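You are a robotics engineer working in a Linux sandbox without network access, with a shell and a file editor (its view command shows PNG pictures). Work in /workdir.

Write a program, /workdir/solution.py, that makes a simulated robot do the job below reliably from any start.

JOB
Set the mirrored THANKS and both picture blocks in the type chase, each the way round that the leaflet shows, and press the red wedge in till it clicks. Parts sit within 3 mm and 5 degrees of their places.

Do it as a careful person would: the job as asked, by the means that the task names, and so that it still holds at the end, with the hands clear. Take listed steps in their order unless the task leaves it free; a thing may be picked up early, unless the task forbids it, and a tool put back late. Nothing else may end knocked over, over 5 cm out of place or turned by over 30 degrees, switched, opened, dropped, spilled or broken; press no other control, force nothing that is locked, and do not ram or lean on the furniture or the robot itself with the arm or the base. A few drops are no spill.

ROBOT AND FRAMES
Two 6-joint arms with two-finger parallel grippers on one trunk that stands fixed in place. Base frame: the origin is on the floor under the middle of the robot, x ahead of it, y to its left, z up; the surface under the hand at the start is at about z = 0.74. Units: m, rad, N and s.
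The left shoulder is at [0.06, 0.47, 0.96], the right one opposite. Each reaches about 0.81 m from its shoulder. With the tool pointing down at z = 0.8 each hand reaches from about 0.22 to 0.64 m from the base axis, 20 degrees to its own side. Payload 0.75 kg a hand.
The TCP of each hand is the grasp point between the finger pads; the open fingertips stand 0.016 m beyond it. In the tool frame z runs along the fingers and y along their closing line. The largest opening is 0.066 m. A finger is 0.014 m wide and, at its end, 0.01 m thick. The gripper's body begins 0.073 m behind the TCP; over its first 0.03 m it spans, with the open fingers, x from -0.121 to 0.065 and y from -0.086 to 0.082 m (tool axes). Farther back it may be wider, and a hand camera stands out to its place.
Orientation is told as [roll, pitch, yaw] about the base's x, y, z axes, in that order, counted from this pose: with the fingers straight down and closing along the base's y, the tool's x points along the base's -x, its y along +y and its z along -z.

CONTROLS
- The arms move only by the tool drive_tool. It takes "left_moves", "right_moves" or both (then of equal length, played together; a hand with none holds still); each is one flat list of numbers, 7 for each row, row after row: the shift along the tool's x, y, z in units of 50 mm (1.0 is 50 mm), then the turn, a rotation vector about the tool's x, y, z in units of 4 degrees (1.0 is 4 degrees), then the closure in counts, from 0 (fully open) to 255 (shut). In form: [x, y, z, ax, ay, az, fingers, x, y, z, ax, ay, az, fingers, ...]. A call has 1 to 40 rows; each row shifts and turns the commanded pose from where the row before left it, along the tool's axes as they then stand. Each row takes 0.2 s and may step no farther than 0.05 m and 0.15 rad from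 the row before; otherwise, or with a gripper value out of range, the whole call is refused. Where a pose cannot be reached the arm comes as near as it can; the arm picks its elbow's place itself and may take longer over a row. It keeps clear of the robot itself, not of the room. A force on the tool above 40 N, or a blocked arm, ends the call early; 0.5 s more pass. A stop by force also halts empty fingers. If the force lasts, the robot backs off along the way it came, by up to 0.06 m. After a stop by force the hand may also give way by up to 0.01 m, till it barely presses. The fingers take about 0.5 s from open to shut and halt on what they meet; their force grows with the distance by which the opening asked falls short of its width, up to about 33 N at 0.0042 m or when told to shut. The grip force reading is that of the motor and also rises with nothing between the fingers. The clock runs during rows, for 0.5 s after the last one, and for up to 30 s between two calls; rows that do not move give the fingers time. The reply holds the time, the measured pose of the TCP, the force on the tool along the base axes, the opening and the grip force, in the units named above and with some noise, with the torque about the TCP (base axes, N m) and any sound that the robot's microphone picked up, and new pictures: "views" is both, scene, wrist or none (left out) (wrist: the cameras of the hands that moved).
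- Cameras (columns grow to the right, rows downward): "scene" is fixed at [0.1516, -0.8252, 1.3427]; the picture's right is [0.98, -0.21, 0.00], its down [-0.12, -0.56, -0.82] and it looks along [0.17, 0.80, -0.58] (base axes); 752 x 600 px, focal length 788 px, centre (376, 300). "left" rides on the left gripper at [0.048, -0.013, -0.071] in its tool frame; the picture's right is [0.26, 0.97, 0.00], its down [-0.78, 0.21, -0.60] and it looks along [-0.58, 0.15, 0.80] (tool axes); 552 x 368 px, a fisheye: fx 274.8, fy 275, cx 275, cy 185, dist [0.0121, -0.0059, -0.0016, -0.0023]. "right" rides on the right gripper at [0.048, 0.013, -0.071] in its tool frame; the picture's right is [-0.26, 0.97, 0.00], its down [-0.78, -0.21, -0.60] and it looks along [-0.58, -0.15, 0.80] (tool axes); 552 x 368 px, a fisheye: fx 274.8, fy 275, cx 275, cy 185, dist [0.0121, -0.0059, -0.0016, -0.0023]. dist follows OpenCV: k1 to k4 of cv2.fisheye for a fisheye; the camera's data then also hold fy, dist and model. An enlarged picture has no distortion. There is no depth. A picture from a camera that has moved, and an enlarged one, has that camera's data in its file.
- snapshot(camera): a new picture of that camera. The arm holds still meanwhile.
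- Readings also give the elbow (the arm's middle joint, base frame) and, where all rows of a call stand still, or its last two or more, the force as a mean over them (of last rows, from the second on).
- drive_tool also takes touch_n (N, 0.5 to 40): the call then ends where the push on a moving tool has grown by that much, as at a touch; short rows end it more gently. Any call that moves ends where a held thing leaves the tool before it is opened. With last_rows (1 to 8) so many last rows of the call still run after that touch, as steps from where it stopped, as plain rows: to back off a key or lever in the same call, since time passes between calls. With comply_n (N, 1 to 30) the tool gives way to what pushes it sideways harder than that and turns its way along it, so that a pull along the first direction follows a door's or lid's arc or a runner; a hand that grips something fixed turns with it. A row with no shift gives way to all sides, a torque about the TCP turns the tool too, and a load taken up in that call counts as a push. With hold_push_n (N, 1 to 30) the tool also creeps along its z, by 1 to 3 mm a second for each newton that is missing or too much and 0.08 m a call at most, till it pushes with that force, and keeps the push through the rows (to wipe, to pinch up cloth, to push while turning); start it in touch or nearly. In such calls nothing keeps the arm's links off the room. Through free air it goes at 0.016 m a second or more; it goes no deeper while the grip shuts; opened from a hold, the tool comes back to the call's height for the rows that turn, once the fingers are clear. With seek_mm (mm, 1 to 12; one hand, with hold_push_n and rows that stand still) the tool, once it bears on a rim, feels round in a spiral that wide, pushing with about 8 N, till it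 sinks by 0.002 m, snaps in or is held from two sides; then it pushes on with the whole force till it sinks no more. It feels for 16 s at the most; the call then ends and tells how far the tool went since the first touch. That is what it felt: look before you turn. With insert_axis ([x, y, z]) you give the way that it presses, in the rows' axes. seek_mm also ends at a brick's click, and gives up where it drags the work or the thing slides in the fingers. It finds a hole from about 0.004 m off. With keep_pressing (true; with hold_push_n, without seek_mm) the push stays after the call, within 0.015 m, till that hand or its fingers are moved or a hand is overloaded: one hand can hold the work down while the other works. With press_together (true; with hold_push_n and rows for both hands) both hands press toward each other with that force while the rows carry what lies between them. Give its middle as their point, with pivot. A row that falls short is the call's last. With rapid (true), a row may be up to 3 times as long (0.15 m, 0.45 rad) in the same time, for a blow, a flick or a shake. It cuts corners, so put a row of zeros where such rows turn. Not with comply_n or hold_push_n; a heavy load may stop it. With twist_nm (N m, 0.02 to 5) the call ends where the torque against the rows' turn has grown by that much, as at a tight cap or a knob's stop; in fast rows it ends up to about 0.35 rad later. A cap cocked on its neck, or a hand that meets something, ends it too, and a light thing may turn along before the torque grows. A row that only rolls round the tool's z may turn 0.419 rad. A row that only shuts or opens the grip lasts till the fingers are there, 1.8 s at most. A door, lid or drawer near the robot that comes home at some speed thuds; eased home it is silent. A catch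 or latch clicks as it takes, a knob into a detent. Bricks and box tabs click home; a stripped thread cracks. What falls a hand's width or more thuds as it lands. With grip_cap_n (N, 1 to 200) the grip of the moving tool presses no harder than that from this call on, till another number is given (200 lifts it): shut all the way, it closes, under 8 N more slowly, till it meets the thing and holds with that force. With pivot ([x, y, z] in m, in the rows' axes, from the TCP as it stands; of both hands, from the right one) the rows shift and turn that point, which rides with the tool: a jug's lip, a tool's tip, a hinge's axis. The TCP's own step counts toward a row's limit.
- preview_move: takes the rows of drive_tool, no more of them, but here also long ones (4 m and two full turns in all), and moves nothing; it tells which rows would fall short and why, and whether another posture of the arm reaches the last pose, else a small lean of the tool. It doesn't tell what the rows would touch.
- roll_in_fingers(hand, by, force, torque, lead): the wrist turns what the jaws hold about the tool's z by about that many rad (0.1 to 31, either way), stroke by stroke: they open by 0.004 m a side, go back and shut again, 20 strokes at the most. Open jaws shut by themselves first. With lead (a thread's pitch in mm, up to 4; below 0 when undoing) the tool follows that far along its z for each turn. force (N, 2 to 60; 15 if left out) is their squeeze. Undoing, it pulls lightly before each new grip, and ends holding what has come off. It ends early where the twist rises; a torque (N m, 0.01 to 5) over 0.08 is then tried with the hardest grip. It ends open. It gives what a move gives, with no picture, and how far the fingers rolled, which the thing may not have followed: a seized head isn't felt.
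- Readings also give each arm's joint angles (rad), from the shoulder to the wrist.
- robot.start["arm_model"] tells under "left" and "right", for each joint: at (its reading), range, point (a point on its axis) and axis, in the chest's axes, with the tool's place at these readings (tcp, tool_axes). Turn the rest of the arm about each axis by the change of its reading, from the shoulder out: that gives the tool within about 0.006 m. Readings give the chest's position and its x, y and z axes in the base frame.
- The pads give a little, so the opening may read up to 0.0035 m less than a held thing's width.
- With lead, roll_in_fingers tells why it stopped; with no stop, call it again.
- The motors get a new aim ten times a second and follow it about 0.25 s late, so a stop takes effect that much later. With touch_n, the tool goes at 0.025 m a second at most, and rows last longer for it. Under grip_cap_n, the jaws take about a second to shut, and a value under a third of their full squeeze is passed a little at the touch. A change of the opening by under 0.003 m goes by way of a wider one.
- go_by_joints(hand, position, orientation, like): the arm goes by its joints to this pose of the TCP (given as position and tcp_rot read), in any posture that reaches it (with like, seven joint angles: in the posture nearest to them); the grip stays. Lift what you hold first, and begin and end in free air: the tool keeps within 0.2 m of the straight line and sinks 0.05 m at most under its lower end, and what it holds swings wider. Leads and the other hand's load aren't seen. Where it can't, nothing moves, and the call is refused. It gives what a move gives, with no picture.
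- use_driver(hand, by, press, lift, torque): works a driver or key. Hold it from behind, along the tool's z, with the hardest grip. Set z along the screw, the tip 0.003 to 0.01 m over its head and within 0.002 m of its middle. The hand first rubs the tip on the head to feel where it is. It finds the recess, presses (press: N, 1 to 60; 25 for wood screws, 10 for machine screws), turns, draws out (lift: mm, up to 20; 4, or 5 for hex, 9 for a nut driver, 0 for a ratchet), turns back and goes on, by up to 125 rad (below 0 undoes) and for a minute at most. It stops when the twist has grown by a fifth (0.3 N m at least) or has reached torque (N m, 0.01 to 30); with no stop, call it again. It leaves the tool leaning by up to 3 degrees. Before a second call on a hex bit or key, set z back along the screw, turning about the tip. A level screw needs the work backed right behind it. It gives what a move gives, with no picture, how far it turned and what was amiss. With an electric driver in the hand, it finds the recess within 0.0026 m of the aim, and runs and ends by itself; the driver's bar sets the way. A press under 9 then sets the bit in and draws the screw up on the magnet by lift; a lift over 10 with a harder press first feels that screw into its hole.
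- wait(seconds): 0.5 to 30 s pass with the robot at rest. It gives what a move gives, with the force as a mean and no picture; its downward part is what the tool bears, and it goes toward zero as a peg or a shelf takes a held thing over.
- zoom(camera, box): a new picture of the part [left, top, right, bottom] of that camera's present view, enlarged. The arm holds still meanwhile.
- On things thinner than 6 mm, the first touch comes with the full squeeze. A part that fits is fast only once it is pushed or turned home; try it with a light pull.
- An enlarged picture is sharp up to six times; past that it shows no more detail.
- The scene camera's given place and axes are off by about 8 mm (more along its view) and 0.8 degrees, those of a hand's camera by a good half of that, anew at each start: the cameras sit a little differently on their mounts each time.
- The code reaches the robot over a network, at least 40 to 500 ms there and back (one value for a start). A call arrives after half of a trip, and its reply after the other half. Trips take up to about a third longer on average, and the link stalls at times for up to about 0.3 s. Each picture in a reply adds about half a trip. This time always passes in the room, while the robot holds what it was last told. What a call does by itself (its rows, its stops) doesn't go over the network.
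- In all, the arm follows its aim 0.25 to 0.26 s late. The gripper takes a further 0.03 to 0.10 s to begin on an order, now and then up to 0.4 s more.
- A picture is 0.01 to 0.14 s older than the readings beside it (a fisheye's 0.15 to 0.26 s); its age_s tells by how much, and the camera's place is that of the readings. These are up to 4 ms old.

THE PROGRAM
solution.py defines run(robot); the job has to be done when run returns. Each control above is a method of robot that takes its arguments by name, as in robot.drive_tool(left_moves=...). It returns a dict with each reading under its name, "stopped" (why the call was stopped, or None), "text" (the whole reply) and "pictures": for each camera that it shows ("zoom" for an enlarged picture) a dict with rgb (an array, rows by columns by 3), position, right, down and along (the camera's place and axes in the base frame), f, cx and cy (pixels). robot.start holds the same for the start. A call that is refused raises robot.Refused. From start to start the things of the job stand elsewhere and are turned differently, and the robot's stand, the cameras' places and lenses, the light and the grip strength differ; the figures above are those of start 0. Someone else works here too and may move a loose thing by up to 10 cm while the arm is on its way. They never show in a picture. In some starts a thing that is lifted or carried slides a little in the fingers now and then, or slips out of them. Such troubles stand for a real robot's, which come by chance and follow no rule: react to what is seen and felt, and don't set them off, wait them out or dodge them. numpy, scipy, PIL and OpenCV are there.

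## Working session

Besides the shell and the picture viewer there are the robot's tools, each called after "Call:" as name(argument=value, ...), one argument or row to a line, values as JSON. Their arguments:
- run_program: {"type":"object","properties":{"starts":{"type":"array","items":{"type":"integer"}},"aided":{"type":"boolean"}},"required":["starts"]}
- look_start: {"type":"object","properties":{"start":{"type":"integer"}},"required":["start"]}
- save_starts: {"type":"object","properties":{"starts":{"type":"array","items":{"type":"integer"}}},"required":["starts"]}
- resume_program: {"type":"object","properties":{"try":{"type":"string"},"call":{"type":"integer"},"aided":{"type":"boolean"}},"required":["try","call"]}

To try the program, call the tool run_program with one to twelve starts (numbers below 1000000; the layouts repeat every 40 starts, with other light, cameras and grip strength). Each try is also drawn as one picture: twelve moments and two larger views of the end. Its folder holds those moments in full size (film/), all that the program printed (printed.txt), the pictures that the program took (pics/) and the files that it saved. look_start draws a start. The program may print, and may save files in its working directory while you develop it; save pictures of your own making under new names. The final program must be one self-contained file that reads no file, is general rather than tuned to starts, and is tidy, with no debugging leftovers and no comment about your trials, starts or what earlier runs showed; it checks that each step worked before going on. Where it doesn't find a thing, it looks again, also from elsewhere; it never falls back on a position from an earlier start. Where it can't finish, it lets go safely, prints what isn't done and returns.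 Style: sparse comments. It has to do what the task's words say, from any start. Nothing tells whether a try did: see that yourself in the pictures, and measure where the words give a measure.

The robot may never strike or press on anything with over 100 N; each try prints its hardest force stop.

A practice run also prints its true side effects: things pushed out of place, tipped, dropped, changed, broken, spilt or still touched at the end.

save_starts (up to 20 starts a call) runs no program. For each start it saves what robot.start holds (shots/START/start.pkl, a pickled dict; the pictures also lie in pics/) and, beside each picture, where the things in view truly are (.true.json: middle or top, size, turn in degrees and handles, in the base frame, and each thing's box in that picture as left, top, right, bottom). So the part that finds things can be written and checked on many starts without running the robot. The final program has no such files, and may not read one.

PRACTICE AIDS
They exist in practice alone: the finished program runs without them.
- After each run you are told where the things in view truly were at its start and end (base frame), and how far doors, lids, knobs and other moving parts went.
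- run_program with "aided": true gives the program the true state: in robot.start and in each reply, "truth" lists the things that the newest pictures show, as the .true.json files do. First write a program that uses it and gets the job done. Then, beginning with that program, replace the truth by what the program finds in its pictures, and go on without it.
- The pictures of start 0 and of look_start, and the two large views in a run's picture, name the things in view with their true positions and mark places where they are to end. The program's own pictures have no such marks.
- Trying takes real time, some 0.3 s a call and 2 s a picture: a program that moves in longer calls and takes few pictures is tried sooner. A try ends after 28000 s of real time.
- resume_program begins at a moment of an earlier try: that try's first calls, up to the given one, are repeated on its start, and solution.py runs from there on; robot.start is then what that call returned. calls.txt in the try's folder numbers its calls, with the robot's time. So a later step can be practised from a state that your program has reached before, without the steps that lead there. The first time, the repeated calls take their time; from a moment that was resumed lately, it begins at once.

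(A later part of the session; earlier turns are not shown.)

```bash
cd /workdir; cat dev/src/g_job.py
```

```text
# ---------------------------------------------------------------- the job

CARRY, RIM = 41.0, CHASE_SIZE[2] - FLOOR_Z
CHASE_SLACK = (5, 5, 3, 0.012, 0.012, 0.03)
SNUG, SEATED, PERCHED = (2, 2, 2, 0.008, 0.008, 0.05), (3, 0.5, 0.7, 0.008, 0.008, 0.02), (4, 4, 2, 0.1, 0.1, 0.1)


def surroundings(name, pose, margin):
    low, high = SHAPES[name].bounds
    return apply(pose, box(low[0] - margin, high[0] + margin, low[1] - margin, high[1] + margin, low[2], high[2]))


def misplacement(name, pose):
    """How a pose in the chase's frame differs from the part's place there."""
    return min(map(offset, inv(seat(name)) @ pose @ turn(z=ways_round(name))), key=lambda miss: norm(miss[3:]))


def perches(name):
    """Steps from a part's place to poses in which it rides on the rim: level, or with one side up."""
    pitch, roll = np.arcsin(np.minimum(RIM / np.array(SIZES[name][:2]), 0.42))
    return shift(z=RIM / np.array([1, 2, 2, 2, 2])) @ turn([0, roll, -roll, 0, 0], [0, 0, 0, pitch, -pitch])


def rise(name, step):
    """How far a step lifts the part's highest-going corner."""
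    return (apply(step, SHAPES[name].corners) - SHAPES[name].corners)[:, 2].max()


class Job(Planner):
    """Moves the parts, checking each step with the hand's camera."""

    def __init__(self, robot):
        super().__init__(robot)
        self.last_seen, self.home, self.lost_chase, self.pull_due = {}, None, False, True
        self.searches = 0

    @property
    def clicked(self):
        return bool(self.sounds) and self.sounds[-1] != 'pop'

    def refit(self, view, name, slack, *stages):
        """Fits a part from one set of guesses after another, till the fit is good."""
        scene, fits = self.scene(view), []
        for guesses in stages:
            fits += [view.match(name, guess, slack, scene) for guess in guesses]
            fit = max(fits, key=lambda fit: fit.score * min(fit.count, 80))
            if fit.score > 0.65:
                break
        return fit

    def put_chase(self, chase):
        self.things.update({name: chase @ pose for name, pose in self.seated.items()}, chase=chase)

    def over_chase(self, name, pose):
        return gap(name, resting(name, pose), {'chase': self.things['chase']}) < -5

    def see_chase(self, view):
        """Fits the chase where it is expected and, as long as that is poor, from ever farther off."""
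        chase, fits = self.things['chase'], []
        for steps in ([(0, 0)], [(-4, 0), (4, 0), (0, -4), (0, 4)], itertools.product((-15, -9, 9, 15), (-4, 0, 4))):
            for step in steps:
                self.put_chase(chase @ shift(*step))
                scene = self.scene(view)
                fits.append(view.fit('chase', scene['chase'], CHASE_SLACK, scene, anchor=levelled(chase)))
            fit = max(fits, key=lambda fit: fit.score * fit.worst)
            if fit.worst > (0.45 if len(fits) == 1 else 0.3):
                break
        if fit.score < 0.35 or fit.worst < 0.22:
            self.put_chase(chase)
            self.lost_chase = True
            raise Trouble('the chase is not where it was')
        self.put_chase(fit.pose)

    def see_load(self, view):
        """Measures how the part sits between the fingers, where it may have slid or swung."""
        arm = view.arm

        def slipped(*choices):
            x, z, angle = np.reshape(np.meshgrid(*choices), (3, -1))
            return arm.tool @ shift(x, 0, z + TIP - 4) @ turn(y=angle) @ shift(z=4 - TIP) @ arm.held

        closing = abs(arm.held[1, :3])
        fit = self.refit(view, arm.load, (*3 - 2 * closing, *0.01 + 0.07 * closing), [arm.part],
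                         slipped((-5, 0, 5), (-8, 0, 5), (-0.2, 0, 0.2)),
                         slipped((-3, 3), (0, 5), (-0.7, -0.45, 0.45, 0.7)))
        if fit.score < 0.35:
            raise Trouble(f'the {arm.load} does not sit in the fingers as expected')
        arm.held = inv(arm.tool) @ fit.pose

    def see_part(self, view, name, either_way):
        """Looks for a part near its place, where it may also lie the other way round."""
        pose = self.things.pop(name)
        ways = np.array([0, 180] if either_way and pose[2, 2] > 0.8 else [0])
        scene = self.scene(view)
        found = view.recognise(name, pose, 14, np.add.outer(ways, (-8, 0, 8)).ravel(), scene)
        if best_quality(found) < 0.25:
            # In strong glare the search fails, but the edges still show.
            found = [view.match(name, pose, LEVEL, scene, 4)]
            if found[0].score < 0.33:
                raise Trouble(f'the {name} is not where it was')
        rough = best_fit(view.fit(name, found[0].pose, LEVEL, scene, reach) for reach in (1, 3))
        fits = [view.fit(name, way, SNUG, scene, 1) for way in spun(name, rough.pose, ways * DEG)]
        self.things[name] = best_fit(fits).pose

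    def see_way_up(self):
        """The H's bar is only a hair above its middle, which shows from straight above alone."""
        view = self.look(self.arms, self.things['H'][:2, 3], 150, 35, (0, 0))
        if view:
            self.see_part(view, 'H', True)

    def take_hold(self, move):
        """Grips a thing; tells False if the closer look calls for a new plan."""
        name, grasp, arm = move.name, move.grasp, move.grasp.arm
        planned = self.things[name]
        self.travel(arm, arm.joints_for(shift(z=HOVER) @ planned @ move.twist @ grasp.pose),
                    closure=closure_for(opening_for(grasp, move.twist)))
        if name == 'chase':
            self.see_chase(arm.zoom(surroundings(name, planned, 5)))
        else:
            self.see_part(arm.zoom(surroundings(name, planned, 18)), name, name not in ('H', 'N', 'wedge'))
        if norm(offset(inv(planned) @ self.things[name])[3:]) > 0.2:
            return False
        pose = self.things[name] @ move.twist
        arm.reach(shift(z=17) @ pose @ grasp.pose, step=8)
        arm.reach(pose @ grasp.pose)
        arm.open_to(0)
        arm.play([])
        if abs(arm.opening + 1 - grasp.width) > 2.5:
            raise Trouble(f'the fingers did not close on the sides of the {name}')
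        if name != 'chase':
            arm.load, arm.held = name, inv(grasp.pose)
            arm.held[[0, 2], 3] = (inv(arm.tool) @ pose)[[0, 2], 3]
            del self.things[name]
            self.seated.pop(name, None)
        return True

    def lift(self, arm):
        """Raises the load; one in the row is first eased off its neighbour, which it would drag along."""
        bottom = apply(arm.part, SHAPES[arm.load].corners)[:, 2].min()
        if arm.load in LETTERS and 'wedge' not in self.seated and bottom < TABLE_Z + CHASE_SIZE[2]:
            if self.over_chase(arm.load, arm.part):
                arm.go(shift(*2.5 * self.things['chase'][:3, 0]) @ arm.tool, 1)
        arm.go(shift(z=max(TABLE_Z + CARRY - bottom, 0)) @ arm.tool, 8)

    def let_go(self, arm):
        """Opens and rises; a wedge that has clicked is let go at once, since any move could work it loose."""
        name, arm.load = arm.load, None
        if name:
            self.things[name] = arm.part
        if name != 'wedge' or not self.clicked:
            arm.relax()
        above = shift(z=CARRY) @ arm.tool
        arm.open_to(arm.opening + 1 + ALLOWANCE)
        arm.go(above, 6, rest=2)

    def lower(self, arm, goal):
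        """Feels the way down to a pose for the load, or to a click, and tells where that stops relative to it."""
        places, trim, heard = [(inv(goal) @ arm.part)[:3, 3]], arm.trim, len(self.sounds)
        while places[-1][2] > 0 and (len(places) < 4 or places[-1][2] < places[-3][2] - 1):
            arm.go(goal @ shift(z=max(places[-1][2] - 3, -2)) @ inv(arm.held), 1.5)
            places.append((inv(goal) @ arm.part)[:3, 3])
            if len(self.sounds) > heard:
                break
        arm.trim = trim
        return places[-1]

    def feel_in(self, arm, goal):
        """Lowers the load into a pocket; if it bears on the rim, slides it about there till it sinks."""
        place = first = self.lower(arm, goal)
        sweeps = [(0, 1), (0, -1), (1, 0), (-1, 0), (0, 1), (0, -1)][:6 if arm.load in POCKETS else 2]
        for sweep in np.multiply(sweeps, np.where(first[:2] > 0, -2.5, 2.5)):
            if not RIM - 3.5 < place[2] < RIM + 3:
                break
            arm.go(goal @ shift(*sweep, place[2]) @ inv(arm.held), 0.7, push=4)
            place = (inv(goal) @ arm.part)[:3, 3]
            if place[2] < first[2] - 1.5:
                place = first = self.lower(arm, goal @ shift(*place[:2] / 2))
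        return first

    def set_down(self, arm, pose):
        name = arm.load
        self.stopovers.append((name, pose[:2, 3]))
        self.lift(arm)
        self.travel(arm, arm.joints_for(shift(z=CARRY) @ pose @ inv(arm.held)))
        with suppress(Trouble):
            self.see_load(arm.zoom(surroundings(name, arm.part, 8)))
        arm.go(shift(z=6) @ pose @ inv(arm.held))
        if self.lower(arm, shift(z=-3) @ pose)[2] > 11:
            raise Trouble(f'something is in the way of the {name}')
        self.let_go(arm)
        self.things[name] = resting(name, self.things[name])

    def pull(self, arm, pose):
        """Slides the gripped chase over the table bit by bit, with more force whenever it stalls."""
        start, step = arm.tool, (pose - self.things['chase'])[:2, 3]
        self.pulls, self.lost_chase = self.pulls + 1, True
        way, gone, force = unit(step), 0, 6
        while gone < norm(step) - 5 and force < 26:
            arm.go(shift(*way * min(gone + 7, norm(step))) @ start, drag=force * way)
            before, gone = gone, way @ (arm.tool - start)[:2, 3]
            force += 1.5 * (gone - before < 2.5)
        self.put_chase(shift(*(arm.tool - start)[:2, 3]) @ self.things['chase'])
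        self.let_go(arm)

    def insert(self, arm):
        """Lowers the load into its pocket; a letter goes in a little to the side and is slid home."""
        name = arm.load
        slid = name in LETTERS and [*LETTERS, 'wedge'][LETTERS.index(name) + 1] not in self.seated
        overruns = [misplacement(letter, self.seated[letter])[0] for letter in LETTERS if letter in self.seated]
        spare = max([0] + overruns[-1:])
        entry, bias = seat(name) @ shift(x=(4 + spare) * slid + spare / 2 * (name == 'wedge')), np.zeros(2)

        def above(height):
            return self.things['chase'] @ entry @ shift(*bias, height) @ inv(arm.held)

        def hover(height):
            arm.go(above(height), rest=2)
            view, held = arm.zoom(surroundings(name, arm.part, 32)), arm.held
            self.see_load(view)
            self.see_chase(view)
            swing = norm(offset(inv(held) @ arm.held)[3:])
            if swing > 0.05 and self.strain([Grasp(arm, UPRIGHT, 0, 0, 0)], above(0)[None]).min() == np.inf:
                raise Trouble(f'the {name} has swung too far in the fingers')
            arm.reach(above(height))

        miss = misplacement(name, inv(self.things['chase']) @ arm.part)
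        if name == 'wedge' or self.setbacks[name].total() > 1 or norm(miss[:2]) > 6 or norm(miss[3:]) > 0.2:
            self.lift(arm)
            self.travel(arm, arm.joints_for(above(CARRY - FLOOR_Z)))
            hover(GLYPH_Z + 8)
            hover(GLYPH_Z + 4 if name in LETTERS and not slid or name == 'wedge' else RIM + 6)
        for _ in range(8):
            miss = self.feel_in(arm, self.things['chase'] @ entry @ shift(*bias))
            if miss[2] < RIM - 3.5:
                break
            bias = np.clip(bias - 0.4 * (miss[:2] + bias), -1.5, 1.5)
            hover(max(miss[2], RIM) + 6)
        else:
            raise Trouble(f'the {name} does not go into its pocket')
        place = self.things['chase'] @ seat(name)
        if slid:
            for x in (1.5, -1, -2, -3):
                arm.go(place @ shift(x, 0, min(miss[2] + 1, 4)) @ inv(arm.held), 1)
                if (inv(place) @ arm.part)[0, 3] < 0:
                    break
        if name == 'wedge':
            self.press(arm)
        self.let_go(arm)
        view = arm.zoom(surroundings(name, self.things[name], 40))
        self.see_chase(view)
        if self.sits(view, name) < 1:
            self.inspect([name])

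    def press(self, arm):
        """Pushes down ever harder till the wedge clicks."""
        for push in range(4, 28, 4):
            if not self.clicked:
                arm.follow([arm.q], push=push, rest=2)

    def press_again(self):
        """Presses the wedge with the shut fingertips; if it still doesn't click, it is to be set anew."""
        grasps = self.grasps('wedge')
        grasp = grasps[self.seat_costs('wedge', grasps, self.things['chase'][None]).argmin()]
        arm, top = grasp.arm, seat('wedge') @ shift(z=8) @ grasp.pose
        self.travel(arm, arm.joints_for(shift(z=HOVER - 8) @ self.things['chase'] @ top), closure=closure_for(8))
        self.see_chase(arm.zoom(surroundings('wedge', self.things['wedge'], 60)))
        for height in (12, 6, 3, 0):
            arm.go(shift(z=height) @ self.things['chase'] @ top, 2)
        self.press(arm)
        arm.relax()
        arm.go(shift(z=HOVER) @ arm.tool, 6)
        if not self.clicked:
            del self.seated['wedge']
            raise Trouble('the wedge does not click')

    def sits(self, view, name):
        """1 if a view shows the part down in its place, -1 if it shows otherwise, 0 if it can't tell."""
        chase, scene = self.things['chase'], self.scene(view)
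        along = misplacement(name, inv(chase) @ self.things[name])[0] * (name in LETTERS)
        place = chase @ seat(name) @ shift(along, 0, 0.7)
        fit = self.refit(view, name, SEATED, [place], place @ shift(x=[-3, 3]))
        if fit.count < 25 or view.likeness(name, place, scene) is None:
            return 0
        if fit.score < 0.25 or not self.in_place(name, fit.pose):
            return -1
        for perch in place @ perches(name):
            rival = view.match(name, perch, PERCHED, scene)
            raised, level = (view.likeness(name, one.pose, scene) or 0 for one in (rival, fit))
            if rival.score > fit.score + 0.04 and raised > level + 0.01 and rise(name, inv(place) @ rival.pose) > 3.5:
                return -1
        self.things[name], self.seated[name] = fit.pose, inv(chase) @ fit.pose
        return 1

    def in_place(self, name, pose):
        """Till the wedge closes the row, the letters may stand a little apart."""
        miss = misplacement(name, inv(self.things['chase']) @ pose)
        play = 4.5 if name in LETTERS and not self.clicked else 2.7
        return -2.7 < miss[0] < play and abs(miss[1:3]).max() < 2 and norm(miss[3:]) < 4 * DEG

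    def inspect(self, names):
        """Views parts in the chase from side after side, till two more views speak for each than against it."""
        votes = Counter()
        for side in SIDES + SIDES[:2]:
            doubtful = [name for name in names if abs(votes[name]) < 2]
            if not doubtful:
                break
            middle = np.mean([seat(name)[:3, 3] for name in doubtful], axis=0) * 0.7
            view = self.look(self.arms, apply(self.things['chase'], middle), 190, 100, side)
            if view:
                self.see_chase(view)
                votes.update({name: self.sits(view, name) for name in doubtful})
        astray = [name for name in names if votes[name] <= 0]
        for name in astray:
            self.seated.pop(name, None)
            self.last_seen[name] = self.things.pop(name)
        if astray:
            raise Trouble('not in place: ' + ', '.join(astray))

    def carry_out(self, move):
        if move.cost == np.inf:
            self.pull_due = True
            raise Trouble(f'no hand can bring the {move.name} to its place')
        arm, setbacks = move.grasp.arm, self.setbacks[move.name]
        try:
            if not self.take_hold(move):
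                return
            if move.name == 'chase':
                self.pull(arm, move.to)
            elif move.to is None:
                self.insert(arm)
            else:
                self.set_down(arm, move.to)
                setbacks.clear()
        except Trouble:
            setbacks[arm, move.grasp.quarter] += 1
            self.mishaps[move.name, arm, move.grasp.quarter, move.grasp.tilt] += 1
            raise

    def put_aside(self, arm):
        """Sets the load down on the nearest free place."""
        places, crowding = self.free_places(arm.load, {}, FACES)
        costs = self.strain([Grasp(arm, inv(arm.held), 0, 0, 0)], places)[0] + crowding
        costs += norm((places - arm.part)[:, :3, 3], axis=1) / 300
        self.set_down(arm, places[costs.argmin()])

    def free_hands(self):
        for arm in self.arms:
            if arm.load and arm.opening > 5:
                self.put_aside(arm)
            elif arm.load:
                self.last_seen[arm.load], arm.load = arm.part, None
            if arm.tool[2, 3] < TABLE_Z + HOVER + TIP:
                self.let_go(arm)

    def seek(self):
        """Looks for lost things where they were last seen, and then all over the table."""
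        if self.lost_chase:
            views = [self.look(self.arms, self.things['chase'][:2, 3], 380, 200, side) for side in SIDES[:2]]
            self.put_chase(self.find_chase([view for view in views if view]))
            self.lost_chase, self.pull_due = False, True
        lost = [name for name in self.missing if name in self.last_seen]
        for name in lost:
            near = middle_of(name, self.last_seen[name])[:2]
            if name in self.missing and self.over_chase(name, self.last_seen[name]):
                self.examine([name], near, SIZES[name][0] / 2 + 10)
                if name in self.things and self.in_place(name, self.things[name]):
                    self.seated[name] = inv(self.things['chase']) @ self.things[name]
            if name in self.missing:
                views = [self.look(self.arms, near, 330, 160, side) for side in SIDES[:2]]
                self.find_lost(lost, [view for view in views if view], near)
        if self.missing:
            self.searches += 1
            views = [view for arm in self.arms for view in self.scan(arm, SIDES[self.searches % len(SIDES)])]
            self.find_lost(lost, views, self.things['chase'][:2, 3])
            if set(self.missing) - set(lost):
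                self.find_parts(views)
        if self.missing:
            raise Trouble('not in sight: ' + ', '.join(self.missing))

    def step(self):
        """Does the next thing that is due; tells True when all is done."""
        self.free_hands()
        if not self.views:
            self.survey()
            self.home = self.things['chase']
        self.last_seen.update(self.things)
        names = [name for name in ORDER if name not in self.seated]
        if self.missing or self.lost_chase:
            self.seek()
        elif 'wedge' in self.seated and set(names) & set(LETTERS):
            self.carry_out(self.plan('wedge', {'chase': self.things['chase']}))
        elif names and self.pull_due:
            move, blocking = self.plan_pull(names, self.home)
            self.pull_due = bool(move)
            if move:
                self.carry_out(self.plan(blocking[0], {'chase': move.to}) if blocking else move)
        elif names:
            if names == ['wedge']:
                self.inspect(list(self.seated))
            elif names[0] == 'H':
                self.see_way_up()
            self.carry_out(self.plan(names[0]))
        elif not self.clicked:
            self.press_again()
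        else:
            self.inspect(ORDER)
            return True
        return False

    def work(self):
        troubles = Counter()
        for _ in range(120):
            try:
                if self.step():
                    break
            except (Trouble, ValueError) as trouble:
                print(f'Trouble: {trouble}.')
                troubles[str(trouble)] += 1
                if troubles[str(trouble)] == 5 or troubles.total() == 25:
                    break
        self.withdraw()
        undone = [f'the {name} is not in its place' for name in ORDER if name not in self.seated]
        undone += ['the wedge has not clicked'] * (not self.clicked)
        print('Not done: ' + '; '.join(undone) + '.' if undone else 'The type is set and the wedge has clicked.')

    def withdraw(self):
        for _ in range(3):
            try:
                self.free_hands()
                for arm in self.arms:
                    self.park(arm)
                return
            except (Trouble, ValueError) as trouble:
                print(f'Trying again: {trouble}.')


def run(robot):
    Job(robot).work()
```

```bash
cd /workdir; sed -n 212,222p runs/041_start138/calls.txt | cut -c1-400; ls runs/041_start138 runs/041_start138/film; ls runs/041_start138/pics | tail -100 | tr '\n' ' '
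```

```text
212 470.9 s drive_tool
213 473.3 s drive_tool
214 473.4 s zoom
215 485.1 s drive_tool
216 490.3 s drive_tool
217 499.0 s drive_tool
218 504.0 s drive_tool
219 506.6 s go_by_joints
220 515.7 s drive_tool
221 518.1 s drive_tool
222 518.2 s zoom
runs/041_start138:
calls.txt
d
film
film.png
log.txt
pics
printed.txt
s
solution.py
survey.pkl
track.pkl

runs/041_start138/film:
00_0s.png
01_28s.png
02_54s.png
03_105s.png
04_139s.png
05_210s.png
06_266s.png
07_343s.png
08_441s.png
09_575s.png
10_714s.png
11_900s.png
068_zoom.json 068_zoom.png 070_zoom.json 070_zoom.png 073_zoom.json 073_zoom.png 075_zoom.json 075_zoom.png 078_zoom.json 078_zoom.png 082_zoom.json 082_zoom.png 094_zoom.json 094_zoom.png 097_zoom.json 097_zoom.png 110_zoom.json 110_zoom.png 113_zoom.json 113_zoom.png 122_zoom.json 122_zoom.png 125_zoom.json 125_zoom.png 142_zoom.json 142_zoom.png 146_zoom.json 146_zoom.png 155_zoom.json 155_zoom.png 159_zoom.json 159_zoom.png 176_zoom.json 176_zoom.png 180_zoom.json 180_zoom.png 192_zoom.json 192_zoom.png 197_zoom.json 197_zoom.png 210_zoom.json 210_zoom.png 212_zoom.json 212_zoom.png 217_zoom.json 217_zoom.png 230_zoom.json 230_zoom.png 233_zoom.json 233_zoom.png 248_zoom.json 248_zoom.png 258_zoom.json 258_zoom.png 268_zoom.json 268_zoom.png 280_zoom.json 280_zoom.png 289_zoom.json 289_zoom.png 292_zoom.json 292_zoom.png 304_zoom.json 304_zoom.png 308_zoom.json 308_zoom.png 316_zoom.json 316_zoom.png 320_zoom.json 320_zoom.png 332_zoom.json 332_zoom.png 335_zoom.json 335_zoom.png 347_zoom.json 347_zoom.png 352_zoom.json 352_zoom.png 371_zoom.json 371_zoom.png 373_zoom.json 373_zoom.png 375_zoom.json 375_zoom.png 379_zoom.json 379_zoom.png 388_zoom.json 388_zoom.png 391_zoom.json 391_zoom.png 415_zoom.json 415_zoom.png 418_zoom.json 418_zoom.png 428_zoom.json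 428_zoom.png 430_zoom.json 430_zoom.png 432_zoom.json 432_zoom.png 
```

```bash
cd /workdir; cat dev/src/e_looking.py; cat dev/log.py; ls runs/041_start138/s runs/041_start138/d | tr '\n' ' '
```

```text
# ---------------------------------------------------------------- getting about and looking

SURVEY_Z = TABLE_Z + TALLEST + 60
SIDES = ((-0.45, 0.25), (-0.2, -0.5), (0.0, 0.5), (-0.6, -0.2))


class Scout:
    """Both arms, with what their cameras have found of the room and of the job's things."""

    def __init__(self, robot):
        self.sounds = []
        self.arms = [Arm(robot, hand, self.sounds) for hand in ('right', 'left')]
        self.room, self.things, self.seated, self.views = Room(), {}, {}, []

    def others(self, *names):
        return {name: pose for name, pose in self.things.items() if name not in names}

    def scene(self, view):
        """All that is known to be before a view's camera."""
        arm, tool = view.arm, view.arm.tool_at(view.q)
        fingers = {side: tool @ shift(y=side * arm.opening / 2) for side in (1, -1)}
        return {**self.things, **fingers, **({arm.load: tool @ arm.held} if arm.load else {})}

    def route(self, arm, goal):
        """The shortest way to a posture that keeps clear; a load stays low and over the table."""
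        ends, loaded = arm.tool_at(np.array([arm.q, goal])), bool(arm.load)
        lowest = apply(arm.held, SHAPES[arm.load].corners) if loaded else box(-5, 5, -35, 35, TIP, TIP)
        need = min(25, *self.room.clearance(ends) - 3)
        floor = min(TABLE_Z + FLOOR_Z + GLYPH_Z + 8, apply(ends, lowest)[..., 2].min() - 1)
        ways = [[]]
        for share, back, lift in itertools.product((0.1, 0.5, 0.9), (0, 50, 100, 170), (0, 25, 70, 160, 300)):
            place = ends[0, :3, 3] + share * (ends[1, :3, 3] - ends[0, :3, 3]) + (-back, 0, lift)
            if not loaded or look_up(self.room.inland, place) > 30:
                via = arm.joints_for(shift(*np.minimum(place, (np.inf, np.inf, SURVEY_Z))) @ DOWN)
                ways.append([np.r_[via[:5], roll] for roll in (arm.q[5], goal[5])])
        raised = arm.joints_for(shift(z=np.maximum(SURVEY_Z - ends[:, 2, 3], 0)) @ ends)
        ways += [raised] + [arm.joints_for(shift(-back) @ ends) for back in (50, 100) if not loaded]
        best = []
        for way in ways:
            stops = [arm.q, *way, goal]
            path = np.concatenate([arm.glide(*leg) for leg in zip(stops, stops[1:])])
            tools = arm.tool_at(path)
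            short = np.maximum([need - self.room.clearance(tools).min(), floor - apply(tools, lowest)[..., 2].min(),
                                500 * (0.02 - arm.margin(path[:-1]).min(initial=1))], 0).sum()
            best.append((30 * short + len(path) + loaded * tools[:, 2, 3].max() / 5, path))
            if not len(way) and not short:
                break
        return min(best, key=lambda entry: entry[0])[1]

    def travel(self, arm, goal, **options):
        for other in self.arms:
            if other is not arm and not other.parked:
                self.park(other)
        arm.parked = False
        if arm.adrift:
            arm.take_over()
        arm.trim /= 2
        path = np.r_[[arm.q], self.route(arm, goal)]
        try:
            arm.follow(path[1:], rest=2, **options)
        except Blocked:
            self.room.unreached.append(arm.tool_at(goal))
            arm.follow(path[norm(path[1:] - arm.q, axis=1).argmin()::-1])
            raise

    def park(self, arm):
        if arm.adrift:
            arm.take_over()
        arm.follow(self.route(arm, arm.joints_for(shift(260, -470 * arm.side, SURVEY_Z) @ DOWN)))
        arm.parked = True

    def viewpoint(self, arm, point, distance, side, yaw=None):
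        """A posture that shows a point from about this side, in the part of the picture that the fingers leave free."""
        leans = np.arange(-0.75, 0.76, 0.15)
        yaws = np.arange(12) * 30 * DEG if yaw is None else yaw + np.array([-0.2, 0, 0.2])
        x, y, z, more = np.reshape(np.meshgrid(leans, leans, yaws, np.arange(0, 280, 35)), (4, -1))
        tools = turn(x, y) @ turn(z=z) @ DOWN
        seen = apply(arm.mount, unit(np.array([0, -0.42, 1])) * (distance + more[:, None]))
        tools[:, :3, 3] = point - np.einsum('ijk,ik->ij', tools[:, :3, :3], seen)
        postures = arm.joints_for(tools)
        sight = apply(tools, arm.mount[:3, 3]) - point
        cost = norm(unit(sight)[:, :2] - side, axis=1) + more / 300 + 0.08 * norm(postures - arm.q, axis=1)
        cramped = (self.room.clearance(tools) < 30) | (tools[:, 2, 3] < TABLE_Z + 70)
        cost[cramped | self.room.barred(tools) | (arm.margin(postures) < 0.08)] = np.inf
        if self.views:
            cost += look_up(self.room.space, point + np.linspace(0.2, 1, 9)[:, None, None] * sight).min(0) < 1
        return cost.min(), postures[cost.argmin()]

    def look(self, arms, point, distance, half, side, yaw=None):
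        """Takes the best placed of these arms to view a point of the table."""
        point = np.array([*point[:2], TABLE_Z + 10])
        choices = [(*self.viewpoint(arm, point, distance, side, yaw), arm) for arm in arms]
        cost, posture, arm = min(choices, key=lambda choice: choice[0] + 0.2 * choice[2].parked)
        if cost == np.inf:
            return None
        self.travel(arm, posture)
        return arm.zoom_on(point, half)

    def scan(self, arm, side=(-0.25, 0)):
        """Pictures of the arm's half of the table."""
        points = ((380, 480), (380, 290), (380, 90), (600, 90), (600, 290), (600, 480))
        views = [self.look([arm], (x, -y * arm.side), 380, 190, (side[0], -side[1] * arm.side), 0.27 * arm.side)
                 for x, y in points]
        return [view for view in views if view]

    def seat_camera(self, arm):
        """Measures where the camera sits relative to the fingers, with the table behind them."""
        fits = []
        for x, y in ((250, 200), (250, 60), (330, 130), (330, 300)):
            self.travel(arm, arm.joints_for(shift(x, -y * arm.side, SURVEY_Z - 20) @ DOWN))
            fits.append(arm.fingertips())
            if fits[-1].score > 0.72:
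                break
        best = best_fit(fits)
        if best.score < 0.45:
            raise Trouble(f'the {arm.hand} camera does not make out its fingers')
        arm.mount = inv(best.pose) @ arm.mount

    def find_chase(self, views):
        found = []
        for view in sorted(views, key=lambda view: abs(view.middle[1])):
            found += view.identify([('chase', UPRIGHT)], view.middle, 170)
            if best_quality(found) > 0.6:
                break
        if best_quality(found) < 0.3:
            raise Trouble('the chase is not in sight')
        return levelled(max(found, key=lambda one: one.quality).pose)

    def learn_arms(self, chase):
        """Views the chase from several sides with each hand, and so learns how the arms' readings err."""
        views, sightings = [], []
        for arm in self.arms:
            for yaw, x, y in ((-0.5, -0.1, -0.4), (0.2, -0.35, 0.3), (0.8, 0.1, -0.1), (1.4, -0.5, -0.1),
                              (2.2, -0.3, -0.45), (2.8, -0.2, 0.1)):
                view = self.look([arm], chase[:2, 3], 330, 135, (x, y * arm.side), yaw * arm.side)
                found = view.identify([('chase', UPRIGHT)], chase[:2, 3], 80) if view else []
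                if best_quality(found) > 0.3:
                    views.append(view)
                    seen = view.fit('chase', found[0].pose, LOOSE, reach=1.5).pose
                    sightings.append((arm, view.q, inv(view.camera) @ seen))
        if not sightings:
            raise Trouble('the chase is not where it was seen')
        chase = calibrate(sightings, chase)
        for arm in self.arms:
            misses = [norm((inv(chase) @ arm.camera_at(q) @ seen)[:3, 3]) for one, q, seen in sightings if one is arm]
            if np.sum(np.less(misses, 3)) < 4:
                raise Trouble(f'the {arm.hand} views of the chase do not agree')
        self.things['chase'] = chase
        return views

    @property
    def missing(self):
        return [name for name in SIZES if name not in self.things]

    def read_spot(self, views, centre, radius):
        """What the missing parts' looks make of a spot, from as many of the views as that takes."""
        guesses = [(name, UPRIGHT) for name in self.missing if SIZES[name][0] < 3 * radius]
        found = []
        for view in filter(None, views):
            found += view.identify(guesses, centre, max(8, radius - 12))
            if best_quality(found) > 0.55:
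                break
        return found

    def take_in(self, found):
        for quality, name, pose, _ in sorted(found, key=lambda one: -one.quality):
            if quality > 0.3 and name in self.missing and distance_to(self.things, middle_of(name, pose)) > 2:
                self.things[name] = levelled(pose)

    def find_parts(self, views):
        """Finds the missing parts in these views, then looks more closely at spots that are left over."""
        places, found = list(spots(views, self.things)), []
        for centre, radius in places:
            point = np.r_[centre, TABLE_Z]
            showing = [view for view in views if view.inside(view.pixels(point + box(-15, 15, -15, 15, 0, 20))).all()]
            showing.sort(key=lambda view: abs(unit(view.eye - point)[2] - 0.87))
            found.append(self.read_spot(showing[:3], centre, radius))
        self.take_in([one for entries in found for one in entries])
        for k in np.argsort([-best_quality(entries) for entries in found])[:14]:
            centre, radius = places[k]
            if self.missing and distance_to(self.things, np.r_[centre, TABLE_Z + 10]) > 3:
                closer = (self.look(self.arms, centre, 230, radius + 45, side) for side in SIDES[:2])
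                self.take_in(self.read_spot(closer, centre, radius))

    def examine(self, lost, centre, radius):
        """Views a spot from several sides: for any loose part face up, then for a lost one lying otherwise."""
        base = shift(z=10 * (distance_to({'chase': self.things['chase']}, np.r_[centre, TABLE_Z + 5]) < 0))
        views = [self.look(self.arms, centre, 170, radius + 45, side) for side in SIDES[:3]]
        views = [(view, self.scene(view)) for view in views if view]
        loose = [name for name in SIZES if name not in self.seated and SIZES[name][0] < 4 * radius]
        best = Find(0.27, None, None, None)
        for stage, (names, enough) in enumerate(((loose, 0.33), (lost, 0.55), (lost, 0.55), (lost, 1))):
            guesses = [(name, stance) for name in names for stance in base @ lies(name)[stage]]
            for view, scene in views[:2]:
                for one in view.identify(guesses, centre, max(12, radius - 10), scene=scene)[:4]:
                    if distance_to(self.others('chase'), middle_of(one.name, one.pose)) > 2:
                        seen = [other.recognise(one.name, one.pose, 8, [0], around) for other, around in views]
                        quality = np.mean([best_quality(found) for found in seen])
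                        best = max(best, one._replace(quality=quality), key=lambda find: find.quality)
            if best.quality > enough:
                break
        if best.name:
            self.things[best.name] = best.pose

    def find_lost(self, names, views, near):
        """Examines the spots that are new in these views, the nearest to a point first."""
        places = [place for place in spots(views, self.things) if look_up(self.room.inland, np.r_[place[0], 0]) > 0]
        for centre, radius in sorted(places, key=lambda place: norm(place[0] - near))[:4]:
            lost = [name for name in names if name in self.missing and SIZES[name][0] < 4 * radius]
            if lost and distance_to(self.others('chase'), np.r_[centre, TABLE_Z + 10]) > 3:
                self.examine(lost, centre, radius)

    def survey(self):
        """Learns the arms, finds the things and maps the room."""
        for arm in self.arms:
            self.park(arm)
        views = []
        for arm in self.arms:
            self.seat_camera(arm)
            views += self.scan(arm)
        views += self.learn_arms(self.find_chase(views))
        for view in views:
            view.camera = view.arm.camera_at(view.q)
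        self.views = views
        self.room.carve(views, self.things)
        self.find_parts(views)
        self.room.carve(views, self.things)


# ================================================================ development logging
import pickle, time, os, traceback, base64, zlib
np.set_printoptions(precision=2,suppress=True,linewidth=200)
Arm.force=property(lambda a:np.array(a.reply[a.hand+'_force']))
def key(n): return n.split()[1].upper() if 'letter' in n else 'wedge' if 'wedge' in n else 'chase' if 'chase' in n else n.split()[0] if 'block' in n else n
def show(p): return ' '.join('%.1f'%v for v in offset(p)*[1,1,1,57.3,57.3,57.3])
LOG=open('log.txt','w'); CALLS=[0]; NV=[0]; TRUTH={}
def log(*a): print('[%d]'%CALLS[0],*a,file=LOG,flush=True)
class Spy:
    def __init__(s,r): s.r=r; s.start=r.start; s.Refused=r.Refused
    def __getattr__(s,n):
        f=getattr(s.r,n)
        def g(**k):
            if time.process_time()>900: raise RuntimeError('CPU cap')
            o=f(**k); CALLS[0]+=1
            for t in o.get('truth') or []: TRUTH[key(t['name'])]=t
            extra={k:v for k,v in o.items() if not k.startswith(('left','right','chest')) and 'times' not in k and k not in('clock','text','pictures','truth','stopped')}
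            extra.pop('stops so far',0)
            if o.get('stopped') or extra: log('   REPLY',o.get('stopped'),{k:v for k,v in extra.items() if 'stopped' not in k})
            elif any(w in o['text'] for w in ('click','thud','sound')): log('   TEXT',o['text'])
            return o
        return g
def draw(v,items,scene={}):
    im=v.rgb.copy()
    for n,p in items.items():
        l=v.outline(n,p,{**scene,**items})[0]
        for u in v.pixels(apply(p,l)): cv2.circle(im,(int(u[0]*8),int(u[1]*8)),6,(0,255,0),-1,cv2.LINE_AA,3)
    return im
def pack(v): return (v.arm.hand,v.q,v.camera,dict(rgb=cv2.imencode('.png',v.rgb)[1],f=v.focal,cx=v.centre[0]+.35,cy=v.centre[1]+.35))
def keep(tag,v,**k):
    NV[0]+=1; os.makedirs('d',exist_ok=True); pickle.dump(dict(view=pack(v),truth=dict(TRUTH),**k),open('d/%04d_%s.pkl'%(CALLS[0],tag),'wb'))
def wrap(cls,name):
    def deco(f):
        old=getattr(cls,name); setattr(cls,name,lambda self,*a,**k:f(old,self,*a,**k))
    return deco
@wrap(Job,'refit')
def _(old,j,view,name,slack,*stages):
    guess=stages[0][0]; f=old(j,view,name,slack,*stages); log('  fit',name,'%.2f'%f.score,f.count,'moved',show(inv(guess)@f.pose))
    keep('fit_'+name,view,name=name,guess=guess,slack=slack,scene=j.scene(view),anchor=None,fit=tuple(f)); return f
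@wrap(Job,'see_chase')
def _(old,j,view):
    guess,scene,fits,fit=j.things['chase'],j.scene(view),[],view.fit
    def spy(*a,**k): fits.append(fit(*a,**k)); return fits[-1]
    view.fit=spy
    try: old(j,view)
    finally:
        del view.fit; f=max(fits,key=lambda f:f.score*f.worst); log('  fit chase %.2f %.2f'%(f.score,f.worst),f.count,'n%d'%len(fits),'moved',show(inv(guess)@f.pose))
        keep('fit_chase',view,name='chase',guess=guess,slack=CHASE_SLACK,scene=scene,anchor=levelled(guess),fit=tuple(f))
@wrap(View,'identify')
def _(old,v,guesses,centre,radius,yaws=ALL_YAWS,scene=None):
    f=[tuple(o) for o in old(v,guesses,centre,radius,yaws,scene)]; names=list(dict(guesses))
    if names!=['chase'] and f and (scene or f[0][0]>.2): log('  identify',np.round(centre),[(n,round(float(q),2),round(yaw_of(p)/DEG),*(['tipped'] if p[2,2]<.5 else [])) for q,n,p,_ in f[:3]],show(inv(flat(*centre,yaw_of(f[0][2])))@f[0][2]) if f else '')
    if scene and len(yaws)>1: keep('id_'+names[0],v,guesses=guesses,centre=centre,radius=radius,yaws=yaws,scene=scene,found=f)
    return [Find(*o) for o in f]
@wrap(Job,'take_hold')
def _(old,j,m):
    g=m.grasp; log('MOVE %s %.1f %s q%d t%d%s%s'%(m.name,m.cost,g.arm.hand[0],g.quarter,round(g.tilt/DEG),' skew%d'%(np.arcsin(np.sin(yaw_of(m.twist)))/DEG) if abs(np.sin(yaw_of(m.twist)))>.1 else '',' ->%d,%d'%tuple(m.to[:2,3]) if m.to is not None else ''),'from',np.round(j.things[m.name][:2,3]),'cpu',round(time.process_time()))
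    try: return old(j,m)
    finally: log('  opening %.1f'%g.arm.opening,show(g.pose@g.arm.held) if g.arm.load else '')
@wrap(Job,'feel_in')
def _(old,j,arm,goal):
    go=arm.go
    def spy(*r,**k): go(*r,**k); log('    sweep' if k.get('push') else '    down',show(inv(goal)@arm.part),arm.force)
    arm.go=spy; log('    from',show(inv(goal)@arm.part),arm.force,'bias',(inv(j.things['chase']@seat(arm.load))@goal)[:2,3])
    try: return old(j,arm,goal)
    finally: del arm.go
@wrap(Job,'press')
def _(old,j,arm):
    fo=arm.follow; goal=j.things['chase']@seat('wedge')
    def spy(*r,**k): o=fo(*r,**k); log('    press',apply(inv(goal)@arm.tool,(0,0,TIP)),arm.force,arm.opening); return o
    arm.follow=spy
    try: return old(j,arm)
    finally: del arm.follow
@wrap(Job,'see_way_up')
def _(old,j):
    p=j.things['H']; look=j.look
    def spy(*a,**k):
        v=look(*a,**k); v and keep('up_H',v,name='H',guess=p,scene=j.scene(v)); return v
    j.look=spy
    try: old(j)
    finally: del j.look
    log('  WAYUP',round(yaw_of(p)/DEG),round(yaw_of(j.things['H'])/DEG))
@wrap(Job,'sits')
def _(old,j,view,name):
    o=old(j,view,name); log('  RESULT',name,misplacement(name,inv(j.things['chase'])@j.things[name])*[1,1,1,57.3,57.3,57.3],('unseen','ok','BAD')[o]); return o
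def state(j):
    return dict(job={k:v for k,v in j.__dict__.items() if k not in('robot','arms','room','views','setbacks','mishaps')},room=(j.room.heights.astype(np.float16),j.room.inland>0),
      arms=[{k:({a:(b if a!='rgb' else b.shape) for a,b in v.items()} if k=='lens' else {a:b for a,b in v.items() if a not in('pictures','truth')} if k=='reply' else v) for k,v in a.__dict__.items() if k!='robot'} for a in j.arms],calls=CALLS[0])
def revive(o,robot):
    j=Job.__new__(Job); j.__dict__.update(o['job']); j.robot=robot; j.setbacks=defaultdict(Counter); j.mishaps=Counter(); j.views=[None]; j.__dict__.setdefault('pulls',0); j.__dict__.setdefault('stopovers',[]); j.__dict__.setdefault('sounds',[]); j.room=Room(); j.room.set(o['room'][0].astype(float),o['room'][1]); j.arms=[]
    for d in o['arms']:
        a=Arm.__new__(Arm); a.adrift=False; a.trim=np.zeros(6); a.reading_bias=np.eye(4); a.__dict__.update(d); a.robot=robot; a.sounds=j.sounds; a.lens['rgb']=np.zeros(a.lens['rgb'],np.uint8); j.arms.append(a)
    CALLS[0]=o['calls']; return j
@wrap(Job,'step')
def _(old,j):
    os.makedirs('s',exist_ok=True); j.views and pickle.dump(state(j),open('s/%04d.pkl'%CALLS[0],'wb'))
    try: return old(j)
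    except Trouble as t: log('TROUBLE',t); raise
    except ValueError: log('TROUBLE BUG',traceback.format_exc()); raise
def dump(job,name='survey.pkl'):
    r=job.arms[0].robot
    o=dict(start={k:v for k,v in r.start.items() if k!='pictures'},lens=r.start['pictures'],things=job.things,found=None,
      arms={a.hand:(a.mount,a.errors) for a in job.arms},views=[(v.arm.hand,v.q,dict(rgb=v.rgb,f=v.focal,cx=v.centre[0]+.35,cy=v.centre[1]+.35)) for v in job.views])
    pickle.dump(o,open(name,'wb'))
@wrap(Job,'survey')
def _(old,j):
    try: old(j)
    finally: dump(j); log('surveyed, missing',j.missing,'cpu',round(time.process_time()))
TRACK=[]
@wrap(Arm,'follow')
def _(old,a,path,**k):
    q0,aim0=a.q,a.aim; o=old(a,path,**k) or True; TRACK.append(dict(call=CALLS[0],hand=a.hand,q0=q0,aim0=aim0,q=a.q,aim=a.aim,target=path[-1],heading=a.heading,force=a.force,ok=o,who=[f.name for f in traceback.extract_stack()[-9:]],J=a.jacobian(a.q,(0,0,26)))); return o
RESUME=None
_run=run
def run(robot):
    try:
        if RESUME: revive(pickle.loads(zlib.decompress(base64.b64decode(RESUME))),Spy(robot)).work()
        else: _run(Spy(robot))
    except Exception: log(traceback.format_exc()); print(traceback.format_exc()[-600:])
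    pickle.dump(TRACK,open('track.pkl','wb')); log('END cpu',round(time.process_time()))
runs/041_start138/d: 0064_id_S.pkl 0074_fit_S.pkl 0074_fit_chase.pkl 0077_fit_S.pkl 0077_fit_chase.pkl 0089_fit_S.pkl 0089_fit_chase.pkl 0091_id_K.pkl 0099_fit_K.pkl 0099_fit_chase.pkl 0102_fit_K.pkl 0102_fit_chase.pkl 0118_fit_K.pkl 0118_fit_chase.pkl 0121_id_N.pkl 0129_fit_N.pkl 0129_fit_chase.pkl 0132_fit_N.pkl 0132_fit_chase.pkl 0148_fit_N.pkl 0148_fit_chase.pkl 0151_id_A.pkl 0162_fit_A.pkl 0162_fit_chase.pkl 0167_fit_A.pkl 0167_fit_chase.pkl 0179_fit_A.pkl 0179_fit_chase.pkl 0181_id_H.pkl 0181_up_H.pkl 0185_id_H.pkl 0197_fit_H.pkl 0197_fit_chase.pkl 0200_fit_H.pkl 0200_fit_chase.pkl 0214_fit_H.pkl 0214_fit_chase.pkl 0222_id_T.pkl 0232_fit_T.pkl 0243_id_T.pkl 0251_fit_T.pkl 0251_fit_chase.pkl 0254_fit_T.pkl 0254_fit_chase.pkl 0266_fit_T.pkl 0266_fit_chase.pkl 0269_id_fern.pkl 0277_fit_chase.pkl 0277_fit_fern.pkl 0281_fit_chase.pkl 0281_fit_fern.pkl 0292_fit_chase.pkl 0292_fit_fern.pkl 0295_id_daisy.pkl 0306_fit_chase.pkl 0306_fit_daisy.pkl 0311_fit_chase.pkl 0311_fit_daisy.pkl 0329_fit_chase.pkl 0329_fit_daisy.pkl 0331_fit_A.pkl 0331_fit_H.pkl 0331_fit_K.pkl 0331_fit_N.pkl 0331_fit_S.pkl 0331_fit_T.pkl 0331_fit_chase.pkl 0331_fit_daisy.pkl 0331_fit_fern.pkl 0333_fit_A.pkl 0333_fit_H.pkl 0333_fit_K.pkl 0333_fit_N.pkl 0333_fit_S.pkl 0333_fit_T.pkl 0333_fit_chase.pkl 0333_fit_daisy.pkl 0333_fit_fern.pkl 0336_id_wedge.pkl 0345_fit_chase.pkl 0345_fit_wedge.pkl 0348_fit_chase.pkl 0348_fit_wedge.pkl 0371_fit_chase.pkl 0371_fit_wedge.pkl 0374_fit_chase.pkl 0383_fit_A.pkl 0383_fit_H.pkl 0383_fit_K.pkl 0383_fit_N.pkl 0383_fit_S.pkl 0383_fit_T.pkl 0383_fit_chase.pkl 0383_fit_daisy.pkl 0383_fit_fern.pkl 0383_fit_wedge.pkl 0385_fit_A.pkl 0385_fit_H.pkl 0385_fit_K.pkl 0385_fit_N.pkl 0385_fit_S.pkl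 0385_fit_T.pkl 0385_fit_chase.pkl 0385_fit_daisy.pkl 0385_fit_fern.pkl 0385_fit_wedge.pkl 0387_fit_T.pkl 0387_fit_chase.pkl 0387_fit_wedge.pkl  runs/041_start138/s: 0061.pkl 0089.pkl 0118.pkl 0148.pkl 0179.pkl 0214.pkl 0218.pkl 0240.pkl 0266.pkl 0292.pkl 0329.pkl 0371.pkl 0381.pkl 
```

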